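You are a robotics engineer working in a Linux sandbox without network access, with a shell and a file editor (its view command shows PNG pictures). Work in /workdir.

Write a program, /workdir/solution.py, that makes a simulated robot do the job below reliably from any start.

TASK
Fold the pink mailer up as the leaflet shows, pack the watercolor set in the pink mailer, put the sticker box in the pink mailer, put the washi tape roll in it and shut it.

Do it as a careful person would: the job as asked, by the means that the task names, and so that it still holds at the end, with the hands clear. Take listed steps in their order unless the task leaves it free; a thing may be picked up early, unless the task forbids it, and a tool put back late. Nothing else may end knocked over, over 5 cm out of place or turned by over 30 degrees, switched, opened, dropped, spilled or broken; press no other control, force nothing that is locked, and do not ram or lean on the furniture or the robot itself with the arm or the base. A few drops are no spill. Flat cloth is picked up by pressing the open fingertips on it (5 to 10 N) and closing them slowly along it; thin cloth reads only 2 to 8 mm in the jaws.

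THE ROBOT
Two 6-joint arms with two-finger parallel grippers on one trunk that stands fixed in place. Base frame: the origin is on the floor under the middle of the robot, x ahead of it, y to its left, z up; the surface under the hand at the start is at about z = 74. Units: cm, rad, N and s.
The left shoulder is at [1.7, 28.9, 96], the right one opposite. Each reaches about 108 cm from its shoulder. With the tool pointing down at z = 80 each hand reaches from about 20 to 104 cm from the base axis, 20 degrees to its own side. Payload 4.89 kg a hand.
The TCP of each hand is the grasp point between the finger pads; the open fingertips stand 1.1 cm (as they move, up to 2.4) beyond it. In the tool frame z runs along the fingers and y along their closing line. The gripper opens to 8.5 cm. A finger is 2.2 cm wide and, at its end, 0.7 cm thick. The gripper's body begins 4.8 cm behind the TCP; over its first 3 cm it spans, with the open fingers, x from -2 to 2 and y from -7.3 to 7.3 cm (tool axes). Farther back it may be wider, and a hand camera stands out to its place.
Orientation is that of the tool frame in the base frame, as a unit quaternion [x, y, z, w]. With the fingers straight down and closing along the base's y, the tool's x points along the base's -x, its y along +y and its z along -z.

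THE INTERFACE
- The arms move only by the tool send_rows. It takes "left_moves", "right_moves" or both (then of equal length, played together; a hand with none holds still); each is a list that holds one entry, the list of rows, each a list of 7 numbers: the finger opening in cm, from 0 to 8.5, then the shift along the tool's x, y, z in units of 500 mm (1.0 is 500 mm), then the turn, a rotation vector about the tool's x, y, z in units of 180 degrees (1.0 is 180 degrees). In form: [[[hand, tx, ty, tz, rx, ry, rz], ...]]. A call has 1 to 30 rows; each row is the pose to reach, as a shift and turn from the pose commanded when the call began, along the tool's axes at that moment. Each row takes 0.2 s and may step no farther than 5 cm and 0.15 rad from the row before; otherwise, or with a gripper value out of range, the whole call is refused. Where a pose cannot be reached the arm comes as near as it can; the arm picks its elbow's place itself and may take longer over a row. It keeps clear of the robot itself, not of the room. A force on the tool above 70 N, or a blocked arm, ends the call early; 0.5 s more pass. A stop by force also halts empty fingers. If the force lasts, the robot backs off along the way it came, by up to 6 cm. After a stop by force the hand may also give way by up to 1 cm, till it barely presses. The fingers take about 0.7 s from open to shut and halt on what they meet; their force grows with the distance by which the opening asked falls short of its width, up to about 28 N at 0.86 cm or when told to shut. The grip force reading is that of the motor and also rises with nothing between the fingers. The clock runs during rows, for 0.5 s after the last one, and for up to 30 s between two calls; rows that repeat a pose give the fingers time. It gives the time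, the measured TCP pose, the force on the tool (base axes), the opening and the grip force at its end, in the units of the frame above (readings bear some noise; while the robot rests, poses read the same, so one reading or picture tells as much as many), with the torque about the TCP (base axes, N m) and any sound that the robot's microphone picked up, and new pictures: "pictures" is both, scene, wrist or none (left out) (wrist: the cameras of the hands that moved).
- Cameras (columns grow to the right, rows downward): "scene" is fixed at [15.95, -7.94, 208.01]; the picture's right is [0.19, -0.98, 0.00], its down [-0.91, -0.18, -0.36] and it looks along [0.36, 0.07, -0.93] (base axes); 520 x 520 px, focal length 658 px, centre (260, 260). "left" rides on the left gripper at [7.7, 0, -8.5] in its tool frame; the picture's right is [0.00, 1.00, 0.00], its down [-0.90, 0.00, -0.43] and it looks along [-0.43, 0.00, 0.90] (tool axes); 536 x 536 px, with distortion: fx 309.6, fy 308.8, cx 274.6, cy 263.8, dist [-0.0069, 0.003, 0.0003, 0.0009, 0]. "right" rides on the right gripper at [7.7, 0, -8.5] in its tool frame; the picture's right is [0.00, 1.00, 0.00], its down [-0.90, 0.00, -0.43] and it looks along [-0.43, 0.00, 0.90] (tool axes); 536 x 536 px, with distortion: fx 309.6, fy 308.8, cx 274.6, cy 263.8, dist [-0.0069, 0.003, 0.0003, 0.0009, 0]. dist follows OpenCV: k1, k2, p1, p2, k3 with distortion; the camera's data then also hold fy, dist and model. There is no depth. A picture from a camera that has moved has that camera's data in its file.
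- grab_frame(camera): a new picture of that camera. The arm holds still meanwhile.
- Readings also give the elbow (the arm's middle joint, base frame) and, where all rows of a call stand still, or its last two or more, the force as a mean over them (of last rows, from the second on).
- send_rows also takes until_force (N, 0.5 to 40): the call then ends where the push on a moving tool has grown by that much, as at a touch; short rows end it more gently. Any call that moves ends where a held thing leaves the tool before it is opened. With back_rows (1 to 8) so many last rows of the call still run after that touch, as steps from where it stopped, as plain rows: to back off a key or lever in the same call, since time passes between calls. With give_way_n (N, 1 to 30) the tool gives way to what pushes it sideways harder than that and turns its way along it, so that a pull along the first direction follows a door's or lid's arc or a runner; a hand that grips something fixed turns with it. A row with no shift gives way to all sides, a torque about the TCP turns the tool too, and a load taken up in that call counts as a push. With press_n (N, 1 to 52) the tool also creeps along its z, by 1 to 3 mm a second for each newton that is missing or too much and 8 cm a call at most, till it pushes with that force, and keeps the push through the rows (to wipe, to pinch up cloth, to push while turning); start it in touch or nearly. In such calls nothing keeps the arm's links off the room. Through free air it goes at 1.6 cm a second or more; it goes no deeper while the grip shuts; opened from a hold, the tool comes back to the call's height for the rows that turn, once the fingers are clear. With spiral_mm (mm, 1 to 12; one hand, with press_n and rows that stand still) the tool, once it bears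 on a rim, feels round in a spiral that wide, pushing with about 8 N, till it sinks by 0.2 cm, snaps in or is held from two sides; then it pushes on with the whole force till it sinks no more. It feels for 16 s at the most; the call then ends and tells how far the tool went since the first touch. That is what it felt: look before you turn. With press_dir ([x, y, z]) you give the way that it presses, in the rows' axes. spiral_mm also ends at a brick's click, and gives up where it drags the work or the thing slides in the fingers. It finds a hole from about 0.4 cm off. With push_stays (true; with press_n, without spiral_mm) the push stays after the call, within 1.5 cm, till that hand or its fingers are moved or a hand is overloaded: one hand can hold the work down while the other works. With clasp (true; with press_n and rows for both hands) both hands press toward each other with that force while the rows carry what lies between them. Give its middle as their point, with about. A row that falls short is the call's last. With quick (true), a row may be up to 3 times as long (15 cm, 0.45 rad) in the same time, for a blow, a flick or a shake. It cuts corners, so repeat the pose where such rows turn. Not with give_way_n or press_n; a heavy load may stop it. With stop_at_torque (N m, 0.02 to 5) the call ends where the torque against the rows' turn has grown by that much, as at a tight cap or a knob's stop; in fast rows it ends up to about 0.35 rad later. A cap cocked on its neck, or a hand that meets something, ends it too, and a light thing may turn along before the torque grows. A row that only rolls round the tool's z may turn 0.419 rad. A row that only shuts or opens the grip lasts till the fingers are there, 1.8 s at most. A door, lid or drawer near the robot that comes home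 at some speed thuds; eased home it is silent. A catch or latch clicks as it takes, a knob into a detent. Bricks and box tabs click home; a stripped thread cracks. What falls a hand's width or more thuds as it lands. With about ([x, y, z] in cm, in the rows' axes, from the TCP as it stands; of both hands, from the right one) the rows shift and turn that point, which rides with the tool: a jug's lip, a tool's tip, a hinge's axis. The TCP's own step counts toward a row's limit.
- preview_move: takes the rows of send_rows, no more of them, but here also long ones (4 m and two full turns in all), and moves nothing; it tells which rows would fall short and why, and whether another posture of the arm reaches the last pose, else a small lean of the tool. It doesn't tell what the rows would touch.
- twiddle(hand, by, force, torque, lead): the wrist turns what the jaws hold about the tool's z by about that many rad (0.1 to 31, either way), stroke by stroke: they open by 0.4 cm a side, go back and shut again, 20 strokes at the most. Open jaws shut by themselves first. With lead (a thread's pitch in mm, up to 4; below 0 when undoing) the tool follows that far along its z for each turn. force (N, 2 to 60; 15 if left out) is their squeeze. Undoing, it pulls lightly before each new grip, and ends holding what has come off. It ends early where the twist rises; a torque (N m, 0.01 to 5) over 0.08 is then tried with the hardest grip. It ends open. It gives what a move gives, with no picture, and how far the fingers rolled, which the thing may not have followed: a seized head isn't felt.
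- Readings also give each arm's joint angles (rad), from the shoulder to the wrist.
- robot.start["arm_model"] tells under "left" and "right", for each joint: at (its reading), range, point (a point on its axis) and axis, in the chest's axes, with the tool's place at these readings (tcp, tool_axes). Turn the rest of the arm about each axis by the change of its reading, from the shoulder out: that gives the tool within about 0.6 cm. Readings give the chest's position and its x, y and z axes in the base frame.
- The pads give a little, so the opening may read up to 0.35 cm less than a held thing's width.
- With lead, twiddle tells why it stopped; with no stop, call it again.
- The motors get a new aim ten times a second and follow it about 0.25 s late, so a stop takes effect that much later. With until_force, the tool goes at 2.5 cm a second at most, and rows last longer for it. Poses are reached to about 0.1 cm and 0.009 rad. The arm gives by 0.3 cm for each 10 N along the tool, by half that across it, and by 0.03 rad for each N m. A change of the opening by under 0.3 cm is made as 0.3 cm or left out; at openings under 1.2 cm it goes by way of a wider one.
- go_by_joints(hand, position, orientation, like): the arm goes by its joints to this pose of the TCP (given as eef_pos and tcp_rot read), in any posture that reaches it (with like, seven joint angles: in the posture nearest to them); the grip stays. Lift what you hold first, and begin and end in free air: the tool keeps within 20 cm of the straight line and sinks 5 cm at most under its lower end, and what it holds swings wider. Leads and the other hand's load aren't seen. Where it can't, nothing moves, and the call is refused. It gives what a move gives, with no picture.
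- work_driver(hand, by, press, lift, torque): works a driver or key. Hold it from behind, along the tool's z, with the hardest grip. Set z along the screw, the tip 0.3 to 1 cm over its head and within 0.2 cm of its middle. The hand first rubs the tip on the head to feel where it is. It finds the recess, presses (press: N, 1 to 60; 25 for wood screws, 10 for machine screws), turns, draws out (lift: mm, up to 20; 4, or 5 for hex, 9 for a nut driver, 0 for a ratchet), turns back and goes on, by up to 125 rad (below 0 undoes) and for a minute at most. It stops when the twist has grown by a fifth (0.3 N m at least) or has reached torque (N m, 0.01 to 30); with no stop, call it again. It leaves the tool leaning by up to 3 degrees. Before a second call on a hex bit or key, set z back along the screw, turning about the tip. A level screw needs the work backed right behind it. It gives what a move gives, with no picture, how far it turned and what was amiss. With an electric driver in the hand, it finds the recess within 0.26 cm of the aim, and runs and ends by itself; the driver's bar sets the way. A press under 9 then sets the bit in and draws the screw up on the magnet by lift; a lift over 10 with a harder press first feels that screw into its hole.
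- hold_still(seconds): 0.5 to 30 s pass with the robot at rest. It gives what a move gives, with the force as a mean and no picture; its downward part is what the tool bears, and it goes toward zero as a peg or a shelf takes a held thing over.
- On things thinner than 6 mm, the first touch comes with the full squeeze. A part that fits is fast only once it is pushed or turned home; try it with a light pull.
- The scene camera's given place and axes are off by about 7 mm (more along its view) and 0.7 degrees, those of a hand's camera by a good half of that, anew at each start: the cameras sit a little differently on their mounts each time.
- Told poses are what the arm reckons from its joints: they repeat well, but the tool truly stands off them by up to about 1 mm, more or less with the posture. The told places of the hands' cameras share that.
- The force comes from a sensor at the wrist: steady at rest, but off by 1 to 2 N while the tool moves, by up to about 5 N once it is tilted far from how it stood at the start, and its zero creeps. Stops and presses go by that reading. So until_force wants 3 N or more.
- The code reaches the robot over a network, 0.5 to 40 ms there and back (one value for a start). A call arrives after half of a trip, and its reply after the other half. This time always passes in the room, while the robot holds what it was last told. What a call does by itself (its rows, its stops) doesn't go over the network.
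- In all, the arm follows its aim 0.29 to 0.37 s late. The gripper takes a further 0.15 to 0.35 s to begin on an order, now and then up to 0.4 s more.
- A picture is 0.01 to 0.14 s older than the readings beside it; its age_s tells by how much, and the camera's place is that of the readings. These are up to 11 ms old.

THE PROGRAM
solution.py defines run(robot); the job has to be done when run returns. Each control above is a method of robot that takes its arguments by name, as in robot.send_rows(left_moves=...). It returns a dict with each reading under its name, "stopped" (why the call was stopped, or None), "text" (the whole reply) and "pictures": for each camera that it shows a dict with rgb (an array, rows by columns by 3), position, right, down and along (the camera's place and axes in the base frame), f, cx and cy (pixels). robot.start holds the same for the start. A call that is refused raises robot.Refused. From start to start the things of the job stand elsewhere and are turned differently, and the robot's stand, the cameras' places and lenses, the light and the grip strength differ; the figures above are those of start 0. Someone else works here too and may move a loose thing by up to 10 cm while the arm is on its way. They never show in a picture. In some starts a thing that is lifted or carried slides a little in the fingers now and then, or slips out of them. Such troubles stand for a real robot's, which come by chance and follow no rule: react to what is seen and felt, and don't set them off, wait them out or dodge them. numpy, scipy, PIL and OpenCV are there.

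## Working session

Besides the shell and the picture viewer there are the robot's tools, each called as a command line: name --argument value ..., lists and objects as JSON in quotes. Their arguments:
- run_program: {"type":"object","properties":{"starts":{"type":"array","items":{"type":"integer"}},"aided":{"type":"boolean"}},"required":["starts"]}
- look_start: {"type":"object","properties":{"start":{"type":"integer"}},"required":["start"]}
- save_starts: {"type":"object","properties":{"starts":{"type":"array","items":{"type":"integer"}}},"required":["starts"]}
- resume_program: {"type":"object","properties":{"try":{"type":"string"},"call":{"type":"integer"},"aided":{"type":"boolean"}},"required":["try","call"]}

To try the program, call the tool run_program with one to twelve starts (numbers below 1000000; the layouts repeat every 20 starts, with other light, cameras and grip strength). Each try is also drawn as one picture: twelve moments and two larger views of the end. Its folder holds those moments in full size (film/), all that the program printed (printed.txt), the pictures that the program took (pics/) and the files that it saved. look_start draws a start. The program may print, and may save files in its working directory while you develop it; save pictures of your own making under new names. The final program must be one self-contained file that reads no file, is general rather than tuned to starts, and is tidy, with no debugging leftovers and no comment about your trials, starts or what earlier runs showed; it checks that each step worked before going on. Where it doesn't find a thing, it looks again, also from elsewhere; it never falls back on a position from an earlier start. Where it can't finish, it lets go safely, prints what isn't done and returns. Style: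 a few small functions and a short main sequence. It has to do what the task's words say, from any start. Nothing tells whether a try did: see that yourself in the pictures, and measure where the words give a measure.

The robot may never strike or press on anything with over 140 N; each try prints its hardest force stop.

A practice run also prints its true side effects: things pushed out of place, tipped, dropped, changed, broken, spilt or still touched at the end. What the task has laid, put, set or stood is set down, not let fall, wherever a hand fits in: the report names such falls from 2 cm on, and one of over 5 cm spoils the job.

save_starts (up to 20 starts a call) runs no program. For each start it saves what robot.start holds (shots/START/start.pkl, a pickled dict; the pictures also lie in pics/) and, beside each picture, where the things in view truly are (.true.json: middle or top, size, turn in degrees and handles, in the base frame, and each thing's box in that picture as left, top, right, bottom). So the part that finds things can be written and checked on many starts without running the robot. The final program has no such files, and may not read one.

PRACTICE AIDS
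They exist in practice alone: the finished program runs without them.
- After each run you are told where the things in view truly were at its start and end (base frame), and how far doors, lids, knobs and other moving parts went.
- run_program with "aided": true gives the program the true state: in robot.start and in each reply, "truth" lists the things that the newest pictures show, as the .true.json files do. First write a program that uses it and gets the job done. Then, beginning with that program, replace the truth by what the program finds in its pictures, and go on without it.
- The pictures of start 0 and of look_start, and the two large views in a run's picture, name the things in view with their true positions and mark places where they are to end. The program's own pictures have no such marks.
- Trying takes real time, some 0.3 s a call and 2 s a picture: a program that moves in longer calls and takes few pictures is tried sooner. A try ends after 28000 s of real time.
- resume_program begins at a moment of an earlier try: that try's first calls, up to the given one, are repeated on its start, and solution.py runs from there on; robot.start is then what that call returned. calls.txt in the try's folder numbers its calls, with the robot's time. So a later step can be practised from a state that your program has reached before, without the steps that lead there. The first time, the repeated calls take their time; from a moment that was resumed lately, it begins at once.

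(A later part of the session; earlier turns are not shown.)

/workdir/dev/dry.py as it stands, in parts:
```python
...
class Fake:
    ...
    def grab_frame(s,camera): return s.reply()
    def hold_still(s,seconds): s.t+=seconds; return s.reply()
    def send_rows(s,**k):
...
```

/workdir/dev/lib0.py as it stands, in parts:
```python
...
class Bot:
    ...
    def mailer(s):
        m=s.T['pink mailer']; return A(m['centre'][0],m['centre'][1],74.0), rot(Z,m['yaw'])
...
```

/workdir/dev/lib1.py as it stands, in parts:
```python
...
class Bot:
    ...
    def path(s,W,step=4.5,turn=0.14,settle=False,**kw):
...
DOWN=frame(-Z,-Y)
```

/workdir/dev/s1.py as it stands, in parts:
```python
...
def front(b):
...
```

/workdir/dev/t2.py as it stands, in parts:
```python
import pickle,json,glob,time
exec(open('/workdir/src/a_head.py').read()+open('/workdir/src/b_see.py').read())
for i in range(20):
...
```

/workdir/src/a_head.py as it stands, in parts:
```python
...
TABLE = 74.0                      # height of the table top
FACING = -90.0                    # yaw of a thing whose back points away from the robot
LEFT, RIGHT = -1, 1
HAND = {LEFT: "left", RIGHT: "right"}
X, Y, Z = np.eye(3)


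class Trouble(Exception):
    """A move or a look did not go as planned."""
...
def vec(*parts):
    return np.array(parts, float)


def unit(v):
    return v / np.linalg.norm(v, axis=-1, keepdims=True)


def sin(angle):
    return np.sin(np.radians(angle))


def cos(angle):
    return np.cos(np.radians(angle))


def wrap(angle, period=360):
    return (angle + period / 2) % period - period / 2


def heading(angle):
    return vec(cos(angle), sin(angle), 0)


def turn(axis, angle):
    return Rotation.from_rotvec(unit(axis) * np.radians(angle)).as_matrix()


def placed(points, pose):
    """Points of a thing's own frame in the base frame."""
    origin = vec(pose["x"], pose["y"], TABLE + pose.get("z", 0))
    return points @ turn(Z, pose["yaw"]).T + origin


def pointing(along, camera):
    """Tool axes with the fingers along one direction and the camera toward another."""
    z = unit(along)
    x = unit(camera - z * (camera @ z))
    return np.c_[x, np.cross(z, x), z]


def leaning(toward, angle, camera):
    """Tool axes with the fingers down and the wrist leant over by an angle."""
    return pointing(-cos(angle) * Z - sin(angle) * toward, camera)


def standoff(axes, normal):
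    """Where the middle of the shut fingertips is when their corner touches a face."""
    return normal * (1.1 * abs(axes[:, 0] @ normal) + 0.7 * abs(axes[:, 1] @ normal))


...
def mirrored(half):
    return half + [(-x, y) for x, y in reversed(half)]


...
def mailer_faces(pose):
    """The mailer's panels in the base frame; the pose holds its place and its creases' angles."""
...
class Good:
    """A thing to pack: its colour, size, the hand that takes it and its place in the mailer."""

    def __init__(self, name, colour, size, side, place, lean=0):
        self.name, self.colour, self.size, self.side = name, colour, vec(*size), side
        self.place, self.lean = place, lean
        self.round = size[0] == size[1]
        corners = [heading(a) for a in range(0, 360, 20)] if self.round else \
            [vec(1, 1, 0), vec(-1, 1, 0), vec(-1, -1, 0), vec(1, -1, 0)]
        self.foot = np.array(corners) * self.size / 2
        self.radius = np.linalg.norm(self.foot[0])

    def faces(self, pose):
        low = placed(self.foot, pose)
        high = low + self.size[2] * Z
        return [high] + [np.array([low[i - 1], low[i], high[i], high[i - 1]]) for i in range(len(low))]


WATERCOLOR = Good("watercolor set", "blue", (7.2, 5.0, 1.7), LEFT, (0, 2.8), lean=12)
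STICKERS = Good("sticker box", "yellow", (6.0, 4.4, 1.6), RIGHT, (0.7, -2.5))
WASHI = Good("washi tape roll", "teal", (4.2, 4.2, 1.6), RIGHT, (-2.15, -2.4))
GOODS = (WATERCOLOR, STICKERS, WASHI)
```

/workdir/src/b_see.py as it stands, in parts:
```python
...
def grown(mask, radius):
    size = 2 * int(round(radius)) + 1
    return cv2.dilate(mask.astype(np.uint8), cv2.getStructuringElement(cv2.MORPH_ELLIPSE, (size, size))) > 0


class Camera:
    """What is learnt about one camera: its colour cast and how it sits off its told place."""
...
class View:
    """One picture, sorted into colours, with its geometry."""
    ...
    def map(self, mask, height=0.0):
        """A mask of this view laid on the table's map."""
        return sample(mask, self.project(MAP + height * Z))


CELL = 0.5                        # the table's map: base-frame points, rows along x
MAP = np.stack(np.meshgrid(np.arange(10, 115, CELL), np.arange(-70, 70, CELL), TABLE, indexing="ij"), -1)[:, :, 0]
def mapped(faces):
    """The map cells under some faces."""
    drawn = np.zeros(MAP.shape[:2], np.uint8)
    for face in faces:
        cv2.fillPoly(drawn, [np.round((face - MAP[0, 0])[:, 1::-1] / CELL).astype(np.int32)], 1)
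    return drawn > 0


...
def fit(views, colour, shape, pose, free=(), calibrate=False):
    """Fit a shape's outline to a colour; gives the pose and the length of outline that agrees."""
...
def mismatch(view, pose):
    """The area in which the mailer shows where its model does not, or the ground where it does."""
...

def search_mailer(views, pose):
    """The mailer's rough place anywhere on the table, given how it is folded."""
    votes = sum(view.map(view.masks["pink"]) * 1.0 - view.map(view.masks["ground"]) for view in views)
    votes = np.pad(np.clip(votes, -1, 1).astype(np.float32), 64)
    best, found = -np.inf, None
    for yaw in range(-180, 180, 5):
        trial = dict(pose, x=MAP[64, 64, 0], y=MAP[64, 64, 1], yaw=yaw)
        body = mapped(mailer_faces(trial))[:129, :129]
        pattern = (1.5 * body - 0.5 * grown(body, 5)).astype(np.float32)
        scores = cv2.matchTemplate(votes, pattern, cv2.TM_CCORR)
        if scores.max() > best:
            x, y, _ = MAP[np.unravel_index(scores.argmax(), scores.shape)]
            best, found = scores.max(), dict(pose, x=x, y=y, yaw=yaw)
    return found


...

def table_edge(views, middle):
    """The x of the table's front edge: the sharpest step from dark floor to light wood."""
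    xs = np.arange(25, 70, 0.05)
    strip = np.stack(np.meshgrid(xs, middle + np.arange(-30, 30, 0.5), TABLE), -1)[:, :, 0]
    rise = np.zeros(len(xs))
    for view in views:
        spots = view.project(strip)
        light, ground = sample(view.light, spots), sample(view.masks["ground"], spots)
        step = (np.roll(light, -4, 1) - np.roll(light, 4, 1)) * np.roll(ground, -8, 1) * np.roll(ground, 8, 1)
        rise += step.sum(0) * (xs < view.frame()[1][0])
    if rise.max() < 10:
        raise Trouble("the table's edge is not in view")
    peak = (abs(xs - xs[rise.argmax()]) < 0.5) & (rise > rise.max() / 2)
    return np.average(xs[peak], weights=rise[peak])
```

```bash
cd /workdir; grep -h -i "short\|stopped" runs/*/printed.txt | cut -c1-520 | sort | uniq | head -20; head -5 runs/035_start4/calls.txt; python3 - <<'E'
import pickle
s=pickle.load(open('/workdir/shots/4/start.pkl','rb'))
print({k:(v if k!='rgb' else v.shape) for k,v in s['pictures']['left'].items()})
for i in range(20):
    s=pickle.load(open(f'/workdir/shots/{i}/start.pkl','rb')); print(s['chest position'],s['arm_model']['right']['point'][0],end=' | ')
E
nproc; free -g | head -2
```

```text
SHORT left 1.3184839779079578 time: 69.6
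SHORT right 1.4 ["right joints allow a turn about the tool's z of: [2.443, -3.491]"]
SHORT right 1.495704123294639 time: 24.2
SHORT right 1.760639492156299 time: 19.7
SHORT right 18.209736795795642 time: 75.4
SHORT right 18.655655601814313 time: 79.5
SHORT right 18.66861641774336 time: 77.6
SHORT right 18.85622738731841 time: 59.7
SHORT right 18.970851950150106 time: 54.8
SHORT right 19.015896024986137 time: 57.9
SHORT right 19.058851959081025 time: 72.0
SHORT right 19.167475567524598 time: 100.9
SHORT right 19.2 ["right hand out of reach, approached as far as the arm can: row 13 (row 13: the arm would meet the robot's body; short by 1.3 cm and 0.14 rad)", "right joints allow a turn about the tool's z of: [1.571, -4.363]"]
SHORT right 19.21572124159449 time: 91.6
SHORT right 19.634319756527525 time: 86.3
SHORT right 19.690587540925794 time: 93.5
SHORT right 20.1 ["right hand out of reach, approached as far as the arm can: row 6 (row 6: the arm would meet the robot's body; short by 2.0 cm and 0.105 rad)", "right joints allow a turn about the tool's z of: [3.665, -2.269]"]
SHORT right 20.2 ["right hand out of reach, approached as far as the arm can: row 8 (row 8: the arm would meet the robot's body; short by 0.7 cm and 0.052 rad)", "right joints allow a turn about the tool's z of: [2.967, -2.967]"]
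SHORT right 21.26504905527791 time: 89.3
['stopped', 'text', 'time', 'left_eef_pos', 'left_tcp_rot', 'left_force', 'left_mean force', 'left_moment', 'left_grip_width', 'left_grasp_force', 'left_joint angles', 'left_elbow', 'right_eef_pos', 'right_tcp_rot', 'right_force', 'right_mean force', 'right_still pressing with', 'right_moment', 'right_grip_width', 'right_grasp_force', 'right_joint angles', 'right_elbow', "left joints allow a turn about the tool's z of", 'chest position', 'chest axes', 'truth', 'pictures']
1 0.0 s grab_frame
2 3.1 s send_rows
3 4.5 s send_rows
4 6.0 s send_rows
5 6.0 s grab_frame
{'position': array([ 50.49,  15.93, 111.09]), 'right': array([-5.0e-04,  1.0e+00, -1.3e-03]), 'down': array([0.903 , 0.0011, 0.4296]), 'along': array([ 4.296e-01, -9.000e-04, -9.030e-01]), 'f': 309.6, 'cx': 274.6, 'cy': 263.8, 'fy': 308.8, 'dist': array([-0.0069,  0.003 ,  0.0003,  0.0009,  0.    ]), 'model': 'radial', 'age_s': 0.043, 'rgb': (536, 536, 3)}
[-0.0, 0.0, 96.01] [6.0, -42.0, 0.0] | [0.02, 0.0, 96.0] [6.0, -42.0, 0.0] | [-0.0, 0.0, 95.99] [6.0, -42.0, 0.0] | [-0.01, -0.01, 96.0] [6.0, -42.0, 0.0] | [0.01, 0.01, 96.02] [6.0, -42.0, 0.0] | [-0.0, -0.03, 96.0] [6.0, -42.0, 0.0] | [0.02, 0.0, 96.0] [6.0, -42.0, 0.0] | [-0.0, 0.0, 96.0] [6.0, -42.0, 0.0] | [0.01, 0.01, 95.99] [6.0, -42.0, 0.0] | [0.01, 0.01, 95.99] [6.0, -42.0, 0.0] | [0.01, 0.0, 95.99] [6.0, -42.0, 0.0] | [-0.01, -0.01, 95.99] [6.0, -42.0, 0.0] | [-0.01, -0.0, 96.01] [6.0, -42.0, 0.0] | [0.0, -0.0, 95.99] [6.0, -42.0, 0.0] | [0.02, 0.01, 96.0] [6.0, -42.0, 0.0] | [0.02, 0.0, 95.99] [6.0, -42.0, 0.0] | [-0.01, -0.02, 95.99] [6.0, -42.0, 0.0] | [0.01, 0.01, 95.99] [6.0, -42.0, 0.0] | [0.01, -0.01, 95.98] [6.0, -42.0, 0.0] | [0.01, 0.01, 96.01] [6.0, -42.0, 0.0] | 2
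               total        used        free      shared  buff/cache   available
Mem:               3           0           3           0           0           3
```

```bash
cd /workdir
cat > src/c_hands.py <<'E'

# ---------------------------------------------------------------- hands

def overhang(opening):
    """How far the fingertips stand beyond the TCP."""
    return np.interp(opening, [0, 2, 4, 6, 7.5, 8.5], [2.4, 2.35, 2.2, 1.85, 1.45, 1.1])


class Hand:
    """One gripper, led by its fingertips in a thing's frame, with X toward the hand's own side.

    A waypoint is any of a frame (a pose), a place, tool axes and an opening, alone or in a
    tuple; what it leaves out stays. A new frame alone thus carries the hand along with it.
    """

    def __init__(self, robot, side):
        self.robot, self.side, self.name = robot, side, HAND[side]
        self.shoulder = vec(*robot.start["arm_model"][self.name]["point"][0])
        self.reply, self.frame = robot.start, dict(x=0, y=0, yaw=FACING)
        self.opening, self.load, self.clicks = 8.5, None, 0
        self.feel()

    def feel(self):
        """Take the measured pose as the commanded one."""
        self.tcp = vec(*self.reply[self.name + "_eef_pos"])
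        self.axes = Rotation.from_quat(self.reply[self.name + "_tcp_rot"]).as_matrix()

    def basis(self, frame):
        return turn(Z, frame["yaw"]) * (self.side, 1, 1), placed(np.zeros(3), frame)

    def pose(self):
        """The fingertips' place and the tool's axes in the present frame."""
        basis, origin = self.basis(self.frame)
        tip = self.tcp + self.axes[:, 2] * overhang(self.opening)
        return (tip - origin) @ basis, basis.T @ self.axes * (1, self.side, 1)

    def by(self, shift):
        return self.pose()[0] + shift

    def excess(self, frame, place):
        """The level way from a place back toward the shoulder, and how far it is beyond easy reach."""
        basis, origin = self.basis(frame)
        back = ((self.shoulder - origin) @ basis - place) * (1, 1, 0)
        return unit(back), max(np.linalg.norm(back) - np.interp(place[2], [8, 30], [88, 82]), 0)

    def targets(self, waypoints):
        """Waypoints as fingertips, tool axes and opening in the base frame, each with its frame."""
        parts = {"frame": self.frame, 0: self.opening, 1: self.pose()[0], 2: self.pose()[1]}
        for waypoint in waypoints:
            for part in waypoint if isinstance(waypoint, tuple) else [waypoint]:
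                parts["frame" if isinstance(part, dict) else np.ndim(part)] = part
            basis, origin = self.basis(parts["frame"])
            yield origin + basis @ parts[1], basis @ parts[2] * (1, self.side, 1), parts[0], parts["frame"]

    def row(self, tcp, axes, opening):
        twist = Rotation.from_matrix(self.axes.T @ axes).as_rotvec() / np.pi
        return np.r_[opening, (tcp - self.tcp) @ self.axes / 50, twist].tolist()

    def go(self, *waypoints, **options):
        return move({self: waypoints}, **options)

    def grip(self, opening):
        """Move the fingers alone."""
        self.go((self.by(self.pose()[1][:, 2] * (overhang(opening) - overhang(self.opening))), opening))

    def press(self, force, opening=None):
        """Press down, and keep pressing until the next move."""
        still = [() if opening is None else opening] * 6
        self.go(*still, press_n=force, press_dir=(-self.axes[2]).tolist(), push_stays=True)


def plan_rows(hands, targets, step):
    """Even rows through the targets, as (number of the target, one TCP pose for each hand)."""
    starts = [(hand.tcp + hand.axes[:, 2] * overhang(hand.opening), hand.axes, hand.opening) for hand in hands]
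    for number, ends in enumerate(targets):
        legs = [(a, b, Rotation.from_matrix(a[1].T @ b[1]).as_rotvec()) for a, b in zip(starts, ends)]
        count = max(max(np.linalg.norm(b[0] - a[0]) / step, np.linalg.norm(twist) / 0.14) for a, b, twist in legs)
        for share in np.linspace(0, 1, int(count) + 2)[1:]:
            poses = []
            for a, b, twist in legs:
                axes = a[1] @ Rotation.from_rotvec(share * twist).as_matrix()
                beyond = overhang(a[2]) + share * (overhang(b[2]) - overhang(a[2]))
                poses.append((a[0] + share * (b[0] - a[0]) - beyond * axes[:, 2], axes, b[2]))
            yield number, poses
        starts = ends


def send(hands, rows, options):
    """Send one call's rows and follow what became of them; gives the reason for a stop."""
    moves = {hand.name + "_moves": [[hand.row(*poses[i]) for poses in rows]] for i, hand in enumerate(hands)}
    reply = hands[0].robot.send_rows(**moves, **options)
    stop = reply["stopped"] or ""
    hands[0].clicks += str(reply.get("heard")).count("click")
    reached = re.search(r"row (\d+)", stop)
    for hand, pose in zip(hands, rows[int(reached[1]) - 1 if reached else -1]):
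        hand.reply, (hand.tcp, hand.axes, hand.opening) = reply, pose
        if stop or "press_n" in options or "out of reach" in reply["text"]:
            hand.feel()
        if not stop and "press_n" not in options and np.linalg.norm(hand.tcp - pose[0]) > 1.5:
            stop = "a pose is out of reach"
    return stop, int(reached[1]) if reached else len(rows)


def move(plans, step=3.6, settle=False, **options):
    """Lead hands through their waypoints together; gives whether a guarded move met something."""
    hands = list(plans)
    count = max(map(len, plans.values())) + 2 * settle
    targets = list(zip(*[hand.targets([*plans[hand], *[()] * count][:count]) for hand in hands]))
    for hand, target in zip(hands, targets[-1]):
        hand.frame = target[3]
    while targets:
        rows = list(plan_rows(hands, targets, step))
        stop, done = send(hands, [poses for _, poses in rows[:30]], options)
        if "as much as was asked" in stop:
            return True
        if stop and ("held thing" not in stop or any(hand.load for hand in hands)):
            raise Trouble(stop)
        targets = targets[rows[done][0]:] if done < len(rows) else []
    if settle:
        for hand in hands:
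            hand.feel()
    return False
E
cat > src/d_job.py <<'E'

# ---------------------------------------------------------------- looking

REST = vec(25, 0, 24)             # beside the mailer and above all else
LOOKOUT = vec(5, 7, 29)           # puts the hand's camera over the mailer's base
MIDDLE = vec(0, 6, 0)             # of the flat blank


def squared(pose):
    """A frame at a pose's place, with its back pointing away from the robot."""
    return dict(x=pose["x"], y=pose["y"], yaw=FACING)


def shifted(pose, x, y, z=0):
    """A frame at a place given in a pose's own frame."""
    spot = placed(vec(x, y, 0), pose)
    return dict(x=spot[0], y=spot[1], z=z, yaw=pose["yaw"])


def offset(pose, frame):
    """A pose's place in another frame."""
    return (placed(np.zeros(3), pose) - placed(np.zeros(3), frame)) @ turn(Z, frame["yaw"])


class Job:
    """The hands, the cameras, and what they have told about the table and the things on it."""

    def __init__(self, robot):
        self.robot = robot
        self.hands = {side: Hand(robot, side) for side in HAND}
        self.cameras = {name: Camera(picture) for name, picture in robot.start["pictures"].items()}
        self.mailer = None                    # its place and its creases' angles
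        self.goods = {}                       # good -> pose
        self.edge = None                      # x of the table's front edge
        self.bare = np.zeros(MAP.shape[:2], bool)

    def view(self, name):
        return View(self.cameras[name], self.robot.grab_frame(camera=name)["pictures"][name])

    def look(self, hand, frame, place, axes=DOWN, opening=0):
        """A picture from a hand's camera, taken as near to a place as the hand gets."""
        back, excess = hand.excess(frame, place)
        hand.go((frame, place + excess * back, axes, opening), settle=True)
        return self.view(hand.name)

    def rest(self, *hands):
        """Bring hands to their places beside the mailer, and let them work in its frame from there."""
        frame, plans = squared(self.mailer), {}
        for hand in hands or self.hands.values():
            back, excess = hand.excess(frame, REST)
            plans[hand] = [(frame, REST + excess * back, DOWN, 0)]
        move(plans, settle=True)
        for hand in self.hands.values():
            hand.frame = self.mailer


def survey(job):
    """Look over the table from several sides; this also calibrates the cameras on the blank."""
    views = [View(job.cameras[name], picture) for name, picture in job.robot.start["pictures"].items()]
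    job.mailer = search_mailer(views, {}, range(-180, 180, 5))
    frame = squared(shifted(job.mailer, *MIDDLE))
    job.rest()
    views = [job.view("scene")] if job.bare.any() else []
    for hand in job.hands.values():
        views.append(job.look(hand, frame, vec(28, -2, 30)))
        views.append(job.look(hand, frame, vec(8, -6, 22), pointing(-Z, heading(-10))))
        views.append(job.look(hand, frame, vec(0, -6, 24), pointing(-Z, heading(190))))
        job.rest(hand)
    views.append(job.view("scene"))
    job.mailer = search_mailer(views, {}, range(-180, 180, 5))
    job.mailer, agreeing = fit(views, "pink", mailer_faces, job.mailer, calibrate=True)
    if agreeing < 300 or max(mismatch(view, job.mailer) for view in views) > 25:
        raise Trouble("the flat mailer is not clearly seen")
    job.edge = table_edge(views, frame["y"])
    for view in views:
        job.bare |= view.map(view.masks["wood"] | view.masks["pink"])
    for good in GOODS:
        job.goods[good] = find_good(views, good) or search_table(job, good)
        job.bare |= grown(mapped(good.faces(job.goods[good])), 2 / CELL)


def search_table(job, good):
    """Look all over the table for a good."""
    job.rest()
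    pose = find_good([job.view("scene")], good)
    for place in (vec(28, 8, 30), vec(45, 8, 30), vec(28, 25, 30), vec(5, 7, 30)):
        for hand in job.hands.values():
            if not pose:
                pose = find_good([job.look(hand, squared(job.mailer), place)], good)
                job.rest(hand)
    if not pose:
        raise Trouble(f"the {good.name} is not to be found")
    return pose


def see_mailer(job, moved=None):
    """Find the mailer anew from above; moved holds the angles expected of the creases just bent."""
    job.mailer = dict(job.mailer, **{}) | (moved or {})
    for side in (RIGHT, LEFT, RIGHT):
        hand = job.hands[side]
        view = job.look(hand, squared(job.mailer), LOOKOUT)
        pose, agreeing = fit_mailer(view, job.mailer, moved or {})
        seen = agreeing > 30 and mismatch(view, pose) < 15
        if not seen:
            pose = search_mailer([view], job.mailer, job.mailer["yaw"] + np.arange(-60, 61, 5))
        job.mailer = pose
        job.rest(hand)
        if seen:
            return pose
    raise Trouble("the mailer is not clearly seen")
E
python3 --version
```

```text
Python 3.13.15
```

```bash
cd /workdir; python3 - <<'E'
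import re
s=open('src/c_hands.py').read()
s=s[:s.index('def send(')]+'''def send(hands, rows, options):
    """Send one call's rows; gives the reason for a stop, if any, and how many rows were done."""
    moves = {hand.name + "_moves": [[hand.row(*poses[i]) for poses in rows]] for i, hand in enumerate(hands)}
    reply = hands[0].robot.send_rows(**moves, **options)
    stop, short = reply["stopped"] or "", "out of reach" in reply["text"]
    last = re.search(r"row (\\d+)", stop)
    last = min(int(last[1]), len(rows)) if last else len(rows)
    hands[0].clicks += str(reply.get("heard")).count("click")
    for hand, pose in zip(hands, rows[last - 1]):
        hand.reply, (hand.tcp, hand.axes, hand.opening) = reply, pose
        if stop or short or "press_n" in options:
            hand.feel()
        if short and np.linalg.norm(hand.tcp - pose[0]) > 1.5:
            stop = f"a pose is out of the {hand.name} hand's reach"
    return stop, last - bool(stop)


'''+s[s.index('def move('):]
open('src/c_hands.py','w').write(s)

s=open('src/b_see.py').read()
a=s.index('def search_mailer'); b=s.index('def table_edge')
s=s[:a]+'''def fit_mailer(view, pose, creases):
    """Fit the mailer's place and some creases' angles, which may be far from those expected."""
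    pose = fit([view], "pink", mailer_faces, pose)[0]
    for crease in creases:
        angles = pose[crease] + np.arange(-90, 41, 10)
        costs = [mismatch(view, pose | {crease: angle}) + abs(angle - pose[crease]) / 20 for angle in angles]
        pose[crease] = angles[np.argmin(costs)]
    return fit([view], "pink", mailer_faces, pose, creases)


def search_mailer(views, pose, yaws):
    """The mailer's rough place anywhere on the table, given how it is folded."""
    votes = sum(view.map(view.masks["pink"]) * 1.0 - view.map(view.masks["ground"]) for view in views)
    votes = np.pad(np.clip(votes, -1, 1).astype(np.float32), 64)
    middle = MAP[64, 64]
    best, found = -np.inf, None
    for yaw in yaws:
        faces = mailer_faces(pose | dict(x=middle[0], y=middle[1], yaw=yaw))
        shadows = [middle + (face - middle) * 40 / (40 + TABLE - face[:, 2:]) for face in faces]
        body = mapped(shadows)[:129, :129]
        pattern = (1.5 * body - 0.5 * grown(body, 5)).astype(np.float32)
        scores = cv2.matchTemplate(votes, pattern, cv2.TM_CCORR)
        if scores.max() > best:
            x, y, _ = MAP[np.unravel_index(scores.argmax(), scores.shape)]
            best, found = scores.max(), pose | dict(x=x, y=y, yaw=yaw)
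    return found


def patches(view, good, height):
    """Rough poses of the patches that have about a good's colour and size."""
    mask = grown(view.map(view.masks[good.colour], height + good.size[2]), 1)
    for outline in cv2.findContours(mask.astype(np.uint8), cv2.RETR_EXTERNAL, cv2.CHAIN_APPROX_NONE)[0]:
        (col, row), sides, angle = cv2.minAreaRect(outline)
        x, y = MAP[0, 0, :2] + CELL * vec(row, col)
        if np.abs(np.log(CELL * (np.sort(sides)[::-1] + 0.1) / good.size[:2])).max() < 0.45:
            yaw = FACING if good.round else 90 * (sides[0] > sides[1]) - angle
            yield dict(x=x, y=y, z=height, yaw=yaw)


def find_good(views, good, height=0):
    """A good's pose from the view that shows its outline best, or None."""
    best, found = 0.7 * good.girth, None
    for view in views:
        for guess in patches(view, good, height):
            pose, agreeing = fit([view], good.colour, good.faces, guess)
            if agreeing > best:
                best, found = agreeing, pose | dict(yaw=FACING + wrap(pose["yaw"] - FACING, 180) * (not good.round))
    return found


'''+s[b:]
open('src/b_see.py','w').write(s)

s=open('src/a_head.py').read()
s=s.replace('''        self.radius = np.linalg.norm(self.foot[0])
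''','''        self.radius = np.linalg.norm(self.foot[0])
        self.girth = np.linalg.norm(self.foot - np.roll(self.foot, 1, 0), axis=1).sum()
''')
s=s.replace('''    """A thing to pack: its colour, size, the hand that takes it and its place in the mailer."""

    def __init__(self, name, colour, size, side, place, lean=0):
        self.name, self.colour, self.size, self.side = name, colour, vec(*size), side
        self.place, self.lean = place, lean
''','''    """A thing to pack: its colour and size, its place in the mailer and the hand's lean there."""

    def __init__(self, name, colour, size, place, lean=0):
        self.name, self.colour, self.size = name, colour, vec(*size)
        self.place, self.lean = vec(*place), lean
''')
s=s.replace('(7.2, 5.0, 1.7), LEFT, ','(7.2, 5.0, 1.7), ').replace('1.6), RIGHT, ','1.6), ')
s=s.replace('''X, Y, Z = np.eye(3)
''','''TRIES = 3
X, Y, Z = np.eye(3)
''')
open('src/a_head.py','w').write(s)

s=open('src/d_job.py').read()
s=s[:s.index('def survey')]+'''def survey(job):
    """Look over the table from several sides; this also calibrates the cameras on the blank."""
    views = [View(job.cameras[name], picture) for name, picture in job.robot.start["pictures"].items()]
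    job.mailer = job.mailer or search_mailer(views, {}, range(-180, 180, 5))
    frame, views = squared(shifted(job.mailer, *MIDDLE)), []
    job.rest()
    for hand in job.hands.values():
        views.append(job.look(hand, frame, vec(28, -2, 30)))
        views.append(job.look(hand, frame, vec(8, -6, 22), pointing(-Z, heading(-10))))
        views.append(job.look(hand, frame, vec(0, -6, 24), pointing(-Z, heading(190))))
        job.rest(hand)
    views.append(job.view("scene"))
    job.mailer = search_mailer(views, {}, range(-180, 180, 5))
    job.mailer, agreeing = fit(views, "pink", mailer_faces, job.mailer, calibrate=True)
    if agreeing < 300 or max(mismatch(view, job.mailer) for view in views) > 25:
        job.mailer = search_mailer(views[-2:], {}, range(-180, 180, 5))
        raise Trouble("the flat mailer is not clearly seen")
    job.edge = table_edge(views, frame["y"])
    for view in views:
        job.bare |= view.map(view.masks["wood"] | view.masks["pink"])
    for good in GOODS:
        job.goods[good] = find_good(views, good) or search_table(job, good)
        job.bare |= grown(mapped(good.faces(job.goods[good])), 2 / CELL)


def search_table(job, good):
    """Look all over the table for a good."""
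    job.rest()
    pose = find_good([job.view("scene")], good)
    for place in (vec(28, 8, 30), LOOKOUT, vec(45, 8, 30), vec(28, 25, 30)):
        for hand in job.hands.values():
            if not pose:
                pose = find_good([job.look(hand, squared(job.mailer), place)], good)
                job.rest(hand)
    if not pose:
        raise Trouble(f"the {good.name} is not to be found")
    return pose


def see_mailer(job, *creases):
    """Find the mailer anew from above, with the angles of some of its creases; gives the view."""
    for side in (RIGHT, LEFT, RIGHT):
        view = job.look(job.hands[side], squared(job.mailer), LOOKOUT)
        pose, agreeing = fit_mailer(view, job.mailer, creases)
        seen = agreeing > 30 and mismatch(view, pose) < 15
        job.mailer = pose if seen else search_mailer([view], job.mailer, pose["yaw"] + np.arange(-60, 61, 5))
        job.rest(job.hands[side])
        if seen:
            return view
    raise Trouble("the mailer is not clearly seen")


def back_off(job):
    """Set down what is held, let go of the mailer and draw the hands back."""
    for hand in job.hands.values():
        if hand.load:
            set_down(hand, hand.held() | dict(z=0))
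        hand.feel()
        hand.grip(max(hand.opening, 3) if hand.opening else 0)
        hand.go(hand.by(-6 * hand.pose()[1][:, 2]), settle=True)
        hand.go(hand.by(max(REST[2] - hand.pose()[0][2], 0) * Z))
    job.rest()


def persist(job, step, *details):
    """Do a step; after trouble, back off and do it again."""
    for _ in range(TRIES):
        try:
            return step(job, *details)
        except Trouble as trouble:
            print("trouble:", trouble)
            back_off(job)
    raise Trouble("a step kept failing")
'''
open('src/d_job.py','w').write(s)
E
cat > src/e_goods.py <<'E'

# ---------------------------------------------------------------- handling the goods

FLOOR = 0.25                      # height of the mailer's floor
OVER_GOODS, OVER_RIM = 2.3, 8.0   # heights at which a good is carried


def pick(job, good):
    """Close in on a good, looking again on the way, and take it by its ends; gives the hand."""
    hand = job.hands[LEFT if job.goods[good]["y"] > job.mailer["y"] else RIGHT]
    axes, width = leaning(-Y, good.lean, -Y), good.size[0]
    opening = min(width + 2, 8.5)
    hand.go((squared(job.goods[good]), vec(0, 0, REST[2]), opening))
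    for height in (16, 6, 6, 6):
        aim = job.goods[good]
        pose = find_good([job.look(hand, aim, vec(0, -1, height), axes, opening)], good)
        if not pose:
            hand.go(hand.by((REST[2] - height) * Z))
            job.goods[good] = search_table(job, good)
            raise Trouble(f"the {good.name} was not where it had been")
        job.goods[good] = pose | dict(yaw=aim["yaw"] + wrap(pose["yaw"] - aim["yaw"], 180))
        if height < 10 and np.linalg.norm(offset(pose, aim)) < 1:
            break
    depth = 0.35 + standoff(axes, Z)[2] + overhang(width) - overhang(opening)
    hand.go((job.goods[good], vec(0, 0, 3)))
    if hand.go(vec(0, 0, depth), step=0.5, until_force=5):
        raise Trouble(f"the fingers met something beside the {good.name}")
    hand.grip(width - 0.35)
    hand.load = good
    hand.go(hand.frame | dict(z=OVER_GOODS), step=1.5)
    return hand


def check_load(job, hand):
    """See how the good sits in the fingers, and lead it by that from now on; gives the view."""
    hand.go((), settle=True)
    view, good = job.view(hand.name), hand.load
    pose, agreeing = fit([view], good.colour, good.faces, hand.frame, ["z"])
    if agreeing < 0.3 * good.girth or np.linalg.norm(offset(pose, hand.frame)) > 1.8:
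        hand.load = None
        raise Trouble(f"the {good.name} is not in the hand")
    hand.frame = pose
    return view


def set_down(hand, pose):
    """Lower the held good until it stands, and let go; gives the height at which it stands."""
    slow = min(hand.frame["z"], pose["z"] + 0.8)
    if not hand.go(pose | dict(z=slow), step=0.5, until_force=4):
        hand.go(pose | dict(z=pose["z"] - 0.6), step=0.15, until_force=3)
    good, hand.load = hand.load, None
    hand.grip(good.size[0] + 0.45)
    hand.go(hand.by(-9 * hand.pose()[1][:, 2]), settle=True)


def cruising_height(job, good, start, end):
    """Low over bare table, higher where something else may be in the way."""
    lane = mapped([placed(np.zeros(3), start) + np.outer([0, 1], offset(end, start | dict(yaw=0)))])
    blocked = grown(lane, good.radius / CELL) & ~job.bare & (MAP[..., 0] > job.edge + 1)
    return OVER_RIM if blocked.sum() * CELL ** 2 > 2 else OVER_GOODS


def carry(job, hand, end):
    """Take the held good across the table to above a place."""
    height = cruising_height(job, hand.load, hand.frame, end)
    hand.go(hand.frame | dict(z=height), end | dict(z=height), step=2.5)


def park(job, good, area):
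    """Move a good to the nearest bare spot outside an area."""
    others = [face for other in GOODS if other is not good for face in other.faces(job.goods[other])]
    taken = grown(area, good.radius / CELL) | \
        grown(~job.bare | mapped(others) | (MAP[..., 0] < job.edge), (good.radius + 4) / CELL)
    spots = MAP[~taken & (np.linalg.norm(MAP[..., :2], axis=-1) < 92)]
    if not len(spots):
        raise Trouble(f"there is no room for the {good.name}")
    x, y, _ = spots[np.linalg.norm(spots - placed(np.zeros(3), job.goods[good]), axis=1).argmin()]
    hand = pick(job, good)
    check_load(job, hand)
    carry(job, hand, dict(x=x, y=y, yaw=FACING))
    job.goods[good] = dict(x=x, y=y, z=0, yaw=FACING)
    set_down(hand, job.goods[good])
    hand.go(hand.by(14 * Z))
    job.rest(hand)


def is_packed(job, good):
    x, y, _ = offset(job.goods[good], job.mailer)
    return abs(x) < 7 and abs(y) < 4.5


def put_in(job, good):
    """Bring a good over the side wall and set it on the mailer's floor."""
    hand = pick(job, good)
    check_load(job, hand)
    x, y, _ = offset(hand.frame, job.mailer)
    if abs(x) < 22:
        carry(job, hand, shifted(job.mailer, 22 * hand.side, y) | dict(yaw=hand.frame["yaw"]))
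    carry(job, hand, shifted(job.mailer, 22 * hand.side, -1))
    beside = shifted(job.mailer, (10.5 + good.radius) * hand.side, -1, OVER_GOODS)
    hand.go(beside, beside | dict(z=OVER_RIM), shifted(job.mailer, *good.place / 2, OVER_RIM), step=2.5)
    view = check_load(job, hand)
    job.mailer = fit([view], "pink", mailer_faces, job.mailer)[0]
    if hand.go(*[shifted(job.mailer, *good.place / 2, z) for z in (OVER_RIM, OVER_GOODS)], step=0.5, until_force=5):
        raise Trouble(f"the {good.name} met something above the mailer")
    job.goods[good] = shifted(job.mailer, *good.place, FLOOR)
    hand.go(job.goods[good] | dict(z=OVER_GOODS), step=1)
    set_down(hand, job.goods[good])
    return hand


def push_aside(job, hand, good):
    """Push the good just packed to the right, to make room for the next."""
    behind = good.place[0] - good.size[0] / 2 - 1.3
    hand.grip(0)
    hand.go((shifted(job.mailer, behind, good.place[1]), vec(0, 0, 9), DOWN))
    hand.go(vec(0, 0, FLOOR + 0.4), step=1.5)
    hand.go(shifted(job.mailer, 0.3, good.place[1]), step=0.6)
    hand.go(shifted(job.mailer, -0.2, good.place[1]), vec(0, 0, 9))


def pack(job, good):
    """Put a good into the mailer and see that it lies there."""
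    hand = put_in(job, good)
    if good is STICKERS:
        push_aside(job, hand, good)
    hand.go((job.mailer, vec(18, -3, 20), DOWN))
    job.rest(hand)
    view = see_mailer(job, "lid")
    job.goods[good] = find_good([view], good, FLOOR) or search_table(job, good)
    if not is_packed(job, good):
        raise Trouble(f"the {good.name} is not in the mailer")
E
cat > src/f_place.py <<'E'

# ---------------------------------------------------------------- sliding the blank to the table's edge

INSET = 2.5                       # of the base's middle behind the edge, for folding
WORK_AREA = np.pad(mirrored([(26, -4), (26, 13), (21, 13), (21, 32)]), ((0, 0), (0, 1)))
NOTCH, MOUTH = vec(11.7, 12.95, 0), vec(13.5, 13.3, 0)        # between back ear and lid wing


def plan_stroke(pose, goal, edge):
    """The blank's poses along one stroke toward its goal, and whether it is taken back to front."""
    swing = wrap(goal["yaw"] - pose["yaw"])
    start, end = placed(MIDDLE, pose), placed(MIDDLE, goal)
    reverse = abs(swing) > 100
    if reverse:
        swing, end[0] = swing - 90 * np.sign(swing), edge + 16
    middles = np.linspace([*start[:2], pose["yaw"]], [*end[:2], pose["yaw"] + swing], 13)
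    return [shifted(dict(x=x, y=y, yaw=yaw), *-MIDDLE) for x, y, yaw in middles], reverse


def swept_area(job, goal):
    """The part of the table that sliding and folding need."""
    first = plan_stroke(job.mailer, goal, job.edge)[0]
    poses = first + plan_stroke(first[-1], goal, job.edge)[0]
    faces = [face for pose in poses for face in mailer_faces(pose)]
    return grown(mapped(faces + [placed(WORK_AREA, goal)]), 1.5 / CELL)


def in_the_way(job, area):
    return [good for good in GOODS if (mapped(good.faces(job.goods[good])) & area).any()]


def choose_goal(job):
    """The place at the table's edge that is least in the way of other things."""
    def cost(goal):
        area = swept_area(job, goal)
        blocked = area & ~job.bare & (MAP[..., 0] > job.edge + 1)
        return blocked.sum() * CELL ** 2 + 6 * len(in_the_way(job, area)) + abs(goal["y"])

    return min((dict(x=job.edge + INSET, y=y, yaw=FACING) for y in range(-8, 9, 2)), key=cost)


def stroke(job, path, reverse):
    """Stand a finger in each notch of the blank and lead it along a path."""
    def finger(hand, pose, place, height=0.0):
        frame = pose | dict(yaw=pose["yaw"] + 180 * reverse)
        place = place * (1, -1 if reverse else 1, 1) + height * Z
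        back, excess = hand.excess(frame, place)
        axes = leaning(back, min(excess / 0.43, 25), -Y)
        return frame, place + standoff(axes, Z), axes

    def both(*stations, **options):
        move({hand: [finger(hand, *station) for station in stations] for hand in job.hands.values()}, **options)

    both((path[0], MOUTH, 14), settle=True)
    views = [job.view(name) for name in HAND.values()]
    pose, agreeing = fit(views, "pink", mailer_faces, path[0])
    if agreeing > 30 and np.linalg.norm(offset(pose, path[0])) < 0.7:
        both((pose, MOUTH, 0.5))
        both(*[(pose, MOUTH, 0.2)] * 4, press_n=4)
        both((pose, NOTCH), press_n=4, step=1)
        both(*[(pose, NOTCH) for pose in path[1:]], press_n=4, step=2.5)
        both((path[-1], MOUTH), (path[-1], MOUTH, 14))
    job.mailer = path[-1] if agreeing > 30 and np.linalg.norm(offset(pose, path[0])) < 0.7 else pose
    job.rest()


def slide_to_edge(job):
    """Clear the way and slide the blank till its front wall hangs over the table's edge."""
    goal = choose_goal(job)
    for _ in range(3 * TRIES):
        see_mailer(job)
        across, along, _ = offset(job.mailer, goal)
        if abs(across) < 1.5 and abs(along) < 0.4 and abs(wrap(job.mailer["yaw"] - FACING)) < 1.5:
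            return
        area = swept_area(job, goal)
        blocking = in_the_way(job, area)
        for good in blocking:
            persist(job, park, good, area)
        if not blocking:
            stroke(job, *plan_stroke(job.mailer, goal, job.edge))
    raise Trouble("the blank does not come to the table's edge")
E
cat > src/g_fold.py <<'E'

# ---------------------------------------------------------------- folding the tray

def hold_down(hand, place=vec(2.5, -0.4, 0), axes=leaning(X, 22, X)):
    """Pin the base to the table with the shut fingers."""
    hand.go((place + 12 * Z - 3 * axes[:, 2], axes), place + 0.6 * Z + standoff(axes, Z))
    hand.press(30)


def let_up(hand):
    hand.go(hand.by(2 * Z), hand.by(13 * Z), settle=True)


def raise_back(job, hand, helper):
    """Tip the blank over the table's edge, get under the lid and bend the back wall over."""
    def behind(angle, radius, x=4.5):
        axes = hooking(np.interp(angle, (12, 50), (8, 30)))
        normal = vec(0, sin(angle), -cos(angle))
        return vec(x, 5.65 + radius * cos(angle), 0.1 + radius * sin(angle)) + standoff(axes, normal), axes

    move({helper: [vec(3, -10, 8), vec(3, -10, 0.8)],
          hand: [(vec(15, 25.5, 10), hooking(8)), vec(12, 25.3, 2.6)]})
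    helper.go(vec(3, -10, -1.2), step=0.4)
    hand.go(vec(4.5, 24.4, 2.6), step=1.5)
    helper.go(vec(3, -10, 1), step=0.6)
    hold_down(helper, vec(2, -0.4, 0), leaning(-Y, 40, -Y))
    hand.go(*[behind(angle, 18.8) for angle in np.linspace(12, 85, 16)], behind(85, 12, 5.5), behind(83, 5.2), step=2)
    hand.go(*[behind(angle, 5.2) for angle in np.linspace(90, 162, 9)], step=1.2)
    job.robot.hold_still(seconds=10)
    hand.go(*[behind(angle, 4.8, 5) for angle in np.linspace(130, 70, 5)], vec(20, 13, 7), vec(24, 0, 14))
    helper.go(helper.by(vec(0, -2, 5)), vec(12, -4, 14), settle=True)


def hooking(toward):
    """Tool axes with the fingers lying low, as they reach behind the back wall."""
    return leaning(heading(toward), 65, heading(toward - 90))


def raise_front(job, hand, helper):
    """Hook the overhanging front wall from below and bend it over."""
    axes = leaning(-Y, 35, X)

    def before(angle, radius, beyond=0.0):
        edge = vec(5, -5.65 - radius * cos(angle), 0.1 + radius * sin(angle))
        return edge + 0.75 * np.cross(axes[:, 2], X) + beyond * axes[:, 2]

    under = before(0, 6.45, 2.2)
    hold_down(helper, vec(4, 2.3, 0), leaning(X, 22, -Y))
    hand.go((vec(6, -8, 10), axes), under + vec(0, -1.8, 4), under + vec(0, -1.6, -0.7), under - Z)
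    hand.go(under + 1.5 * Z, *[before(angle, 6.45, 2.2) for angle in (25, 35, 45, 55)], before(70, 4.5),
            before(80, 4.8), *[before(angle, 5) for angle in np.linspace(90, 151, 7)], step=1.1)
    job.robot.hold_still(seconds=10)
    hand.go(*[before(angle, 5) for angle in np.linspace(130, 70, 4)], vec(6, -10, 10))
    let_up(helper)


def turn_ears(job, hand, helper):
    """Sweep the front ear and the back ear of one side inward."""
    hold_down(helper)
    for end in (-1, 1):
        flip = vec(1, end, 1)
        axes = leaning(heading(-30) * flip, 50, vec(-0.5 * end * hand.side, -0.87, 0) * (hand.side, 1, 1))

        def outside(angle, radius):
            place = vec(8.5 + radius * cos(angle), 5.75 - radius * sin(angle), 1.3)
            return place * flip + standoff(axes, vec(sin(angle), cos(angle), 0) * flip)

        if end < 0:
            hand.go(vec(8, -7, 11), (vec(10, -10, 9), axes), vec(14, -10, 2), vec(12.5, -8.6, 2))
        else:
            hand.go(vec(17, 3, 7), (vec(17.5, 10, 3), axes), vec(15, 10, 2), vec(12.5, 8.6, 2))
        hand.go(*[outside(angle, 3.6) for angle in np.linspace(0, 90, 7)],
                *[outside(angle, 3.7) for angle in np.linspace(100, 163, 6)], step=1.1)
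        job.robot.hold_still(seconds=4)
        hand.go(*[outside(angle, 3.8) for angle in np.linspace(150, 80, 4)], vec(12, 2 * end, 8))
    let_up(helper)


def push_back_wall(hand):
    hand.go(vec(17, 3, 9), (vec(17, 11, 4), hooking(30)), vec(5, 10, 3.5))
    hand.go(vec(5, 5.65, 3.5) + standoff(hooking(30), Y), (), (), step=0.6)
    return vec(5, 10, 3.5), vec(17, 11, 4), (vec(17, 6, 10), leaning(X, 20, -Y))


def push_front_wall(hand):
    hand.go((vec(11, -9.5, 10), DOWN), vec(5, -9.5, 3))
    hand.go(vec(5, -6.7, 3), (), (), step=0.6)
    return vec(5, -9.5, 3), vec(11, -9.5, 10)


def roll_over(hand):
    """Lift the side panel by its overhanging end, bend it over the ears and take the wall between the jaws."""
    axes = leaning(X, 45, -Y)
    along, face = vec(sin(45), 0, cos(45)), vec(-cos(45), 0, sin(45))

    def at(angle, y, radius=13.4):
        return vec(8.83 + radius * cos(angle), y, radius * sin(angle))

    def hooked(angle, y):
        return at(angle, y) - 2.4 * along - 0.9 * face

    def astride(inner, z, opening=5.5):
        return vec(inner + opening / 2, 0, z), DOWN, opening

    under = hooked(0, -5) - 0.8 * Z
    hand.go((vec(15, 1, 10), leaning(X, 20, -Y)), (under + vec(2.4, 0, 8.8), axes), under + 2.4 * X, under)
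    hand.go(hooked(15, -5), hooked(20, -3), hooked(30, -1), hooked(45, 0),
            *[at(angle, 0, 11.2) - 0.7 * face for angle in (55, 65, 75, 88)], step=1.2)
    hand.go(astride(9.6, 11.2, 0), *[astride(9.8, 11.2, opening) for opening in (2, 4, 5.5)], astride(8.5, 11.1),
            astride(6.5, 10.1), astride(5.2, 8.6), astride(4.7, 7.1), step=1)
    hand.go(astride(4.7, 3.2), step=0.7)
    hand.go(astride(4.3, 3.2, 5), astride(5.1, 3.2, 4), astride(6.1, 3.2, 3), astride(7.1, 3.2, 2),
            astride(7.65, 3.2, 1.4), step=0.5)
    hand.go((vec(8.4, 2.3, 2), leaning(-Y, 30, -Y)), step=1)


def knead(hand, helper):
    """Bear on the wall with the palm, pinch and ease off; gives whether both tabs have clicked home."""
    for opening in (0.5, 1.5):
        if hand.clicks + helper.clicks < 2:
            hand.press(25, opening)
    return hand.clicks + helper.clicks >= 2


def lock_side(job, hand, helper):
    """Roll one side wall over its ears and work its tabs into their slots."""
    hold_down(helper)
    for push in (push_back_wall, push_front_wall):
        hand.go(*push(hand))
    hand.clicks = helper.clicks = 0
    roll_over(hand)
    hand.press(25)
    locked = knead(hand, helper)
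    let_up(helper)
    for push in (push_back_wall, push_front_wall) * 2:
        if not locked:
            way_out = push(helper)
            locked = knead(hand, helper)
            helper.go(*way_out)
    hand.grip(3)
    hand.go((vec(8.5, -2, 14), DOWN), settle=True)
    if not locked:
        job.robot.hold_still(seconds=25)


def fold(job, action, side, angles, slack=20):
    """Make a fold with one hand while the other helps, until its creases keep their angles."""
    for _ in range(TRIES):
        persist(job, action, job.hands[side], job.hands[-side])
        job.rest()
        job.mailer = job.mailer | angles
        see_mailer(job, *angles)
        if all(job.mailer[crease] > angle - slack for crease, angle in angles.items()):
            return
    raise Trouble("a fold does not stay")


def draw_in(job):
    """Take the tray by its wall and slide it back from the table's edge."""
    hand = job.hands[RIGHT]
    goal = dict(x=max(job.edge + 8, 54), y=job.mailer["y"], yaw=FACING)
    hand.go((vec(8.5, 0, 12), 3), vec(8.5, 0, 4.5))
    hand.grip(0.5)
    hand.go(goal, step=2)
    hand.grip(3)
    hand.go(vec(8.5, 0, 14))
    job.mailer = job.mailer | goal
    job.rest()
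    see_mailer(job, "lid")
    if job.mailer["x"] < goal["x"] - 2:
        raise Trouble("the tray did not follow the hand")


def fold_tray(job):
    persist(job, survey)
    persist(job, slide_to_edge)
    fold(job, raise_back, RIGHT, {"back": 82, "lid": -14})
    fold(job, raise_front, RIGHT, {"front": 88})
    for side in (RIGHT, LEFT):
        fold(job, turn_ears, side, {("front ear", side): 90, ("back ear", side): 90, "back": 78, "front": 82}, 30)
    for side in (LEFT, RIGHT):
        job.mailer = job.mailer | {"back": 89, "front": 89, ("top", side): 90, ("inner", side): 90}
        job.mailer = job.mailer | {(ear, s): 90 for ear in ("front ear", "back ear") for s in HAND}
        fold(job, lock_side, side, {("outer", side): 90}, 10)
        job.mailer = job.mailer | {("outer", side): 90}
    persist(job, draw_in)
E
cat > src/h_shut.py <<'E'

# ---------------------------------------------------------------- shutting the lid

HINGE = vec(0, 5.75, 6.6)         # of the lid
UPRIGHT = 80                      # the lid's slope while it is held


def slope(angle):
    """A direction that rises from the mailer's back (0) over upright (90) to its front (180)."""
    return vec(0, cos(angle), sin(angle))


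def on_lid(distance):
    return HINGE + distance * slope(UPRIGHT) + 2.5 * X


def clamp_lid(hand, depth=10.3, opening=0):
    """Take the standing flap between the jaws from above."""
    hand.go((vec(14, 4, 26), pointing(-slope(UPRIGHT), X), 7), on_lid(20), on_lid(11.1))
    hand.go((on_lid(depth), opening), (), (), (), step=0.3)


def steady(hand):
    """Hold the tray down by the top of its side wall."""
    hand.go((vec(12, -1, 12), leaning(X, 25, X)), vec(9.45, -1, 7.2))
    hand.press(15)


def turn_wing(job, hand, helper):
    """Sweep one wing of the lid inward while the other hand holds the lid."""
    up, inward = slope(UPRIGHT), slope(UPRIGHT + 90)
    axes = pointing(-(sin(50) * X + cos(50) * up + 0.17 * inward), inward)

    def behind(angle, radius=3.8):
        place = HINGE + 6.2 * up + 7.69 * X + radius * (cos(angle) * X + sin(angle) * inward)
        return place + standoff(axes, sin(angle) * X - cos(angle) * inward)

    clamp_lid(helper)
    hand.go((behind(0) + 7 * X + 7 * up, axes), behind(0) + 7 * X - 2.5 * inward, behind(0) - 2.5 * inward)
    hand.go(*[behind(angle) for angle in (*np.linspace(0, 90, 7), *np.linspace(100, 155, 5))], step=1.2)
    job.robot.hold_still(seconds=4)
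    hand.go(*[behind(angle, 4.2) for angle in np.linspace(140, 70, 4)], behind(70) + 6 * X + 2 * up)
    helper.grip(4)
    helper.go(on_lid(20), vec(20, 6, 26))


def bend_flap(job, hand, helper):
    """Hold the flap loosely at its crease and turn it over toward the front."""
    def gripping(lid, flap, distance=1.6):
        return HINGE + 11 * slope(lid) + distance * slope(lid + flap) + 2.5 * X, pointing(-slope(lid + flap), X)

    steady(helper)
    clamp_lid(hand, 12.6, 0.7)
    hand.go(*[gripping(*angles) for angles in (*np.linspace((UPRIGHT, 0), (55, 70), 6),
                                               *np.linspace((55, 70), (45, 128), 5))])
    job.robot.hold_still(seconds=8)
    hand.go(*[gripping(*angles) for angles in np.linspace((45, 128), (65, 70), 4)])
    hand.grip(3)
    hand.go(gripping(65, 70, 9), vec(18, 2, 26))
    let_up(helper)


def tuck_in(job, hand, helper):
    """Lead the lid down with one finger while the other tucks the flap behind the front wall."""
    def astride(lid, radius, tool):
        return HINGE + radius * slope(lid) + 2.15 * slope(tool - 90) + 2 * X, pointing(-slope(tool), X), 4.3

    arc = [(55, 12.3, 88), (66, 12.3, 87), (77, 12.3, 87), (88, 12.3, 86), (99, 12.3, 86), (110, 12.3, 85),
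           (120, 12.3, 88), (130, 12.3, 92), (140, 12.2, 96), (150, 11.4, 105), (158, 10.7, 113),
           (166, 10.2, 120), (171, 10.2, 120), (176, 10.2, 120)]
    steady(helper)
    hand.go(astride(90, 21, 100), astride(65, 18, 95), astride(*arc[0]))
    hand.go(*[astride(*station) for station in arc], step=1.5)
    hand.go((vec(2, -3.5, 7.3), pointing(-Z, X), 5), step=0.6)
    hand.go(vec(2, -3.5, 13))
    hand.grip(0)
    hand.go(vec(2, -3.8, 7.5), step=1)
    hand.press(15)
    hand.press(15)
    for each in (hand, helper):
        let_up(each)


def shut(job):
    for side in (RIGHT, LEFT):
        fold(job, turn_wing, side, {("wing", side): 88, "lid": -12})
    fold(job, bend_flap, RIGHT, {"flap": 63, "lid": -19})
    fold(job, tuck_in, RIGHT, {"lid": 90, "flap": 90}, 10)


def run(robot):
    job = Job(robot)
    steps = [("the mailer is not folded up", fold_tray)]
    steps += [(f"the {good.name} is not packed", lambda job, good=good: persist(job, pack, good)) for good in GOODS]
    steps += [("the mailer is not shut", shut)]
    try:
        while steps:
            steps[0][1](job)
            steps.pop(0)
    except (Trouble, robot.Refused) as trouble:
        print(f"Gave up ({trouble}):", "; ".join(undone for undone, _ in steps))
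        back_off(job)
E
```

```text
(no output)
```

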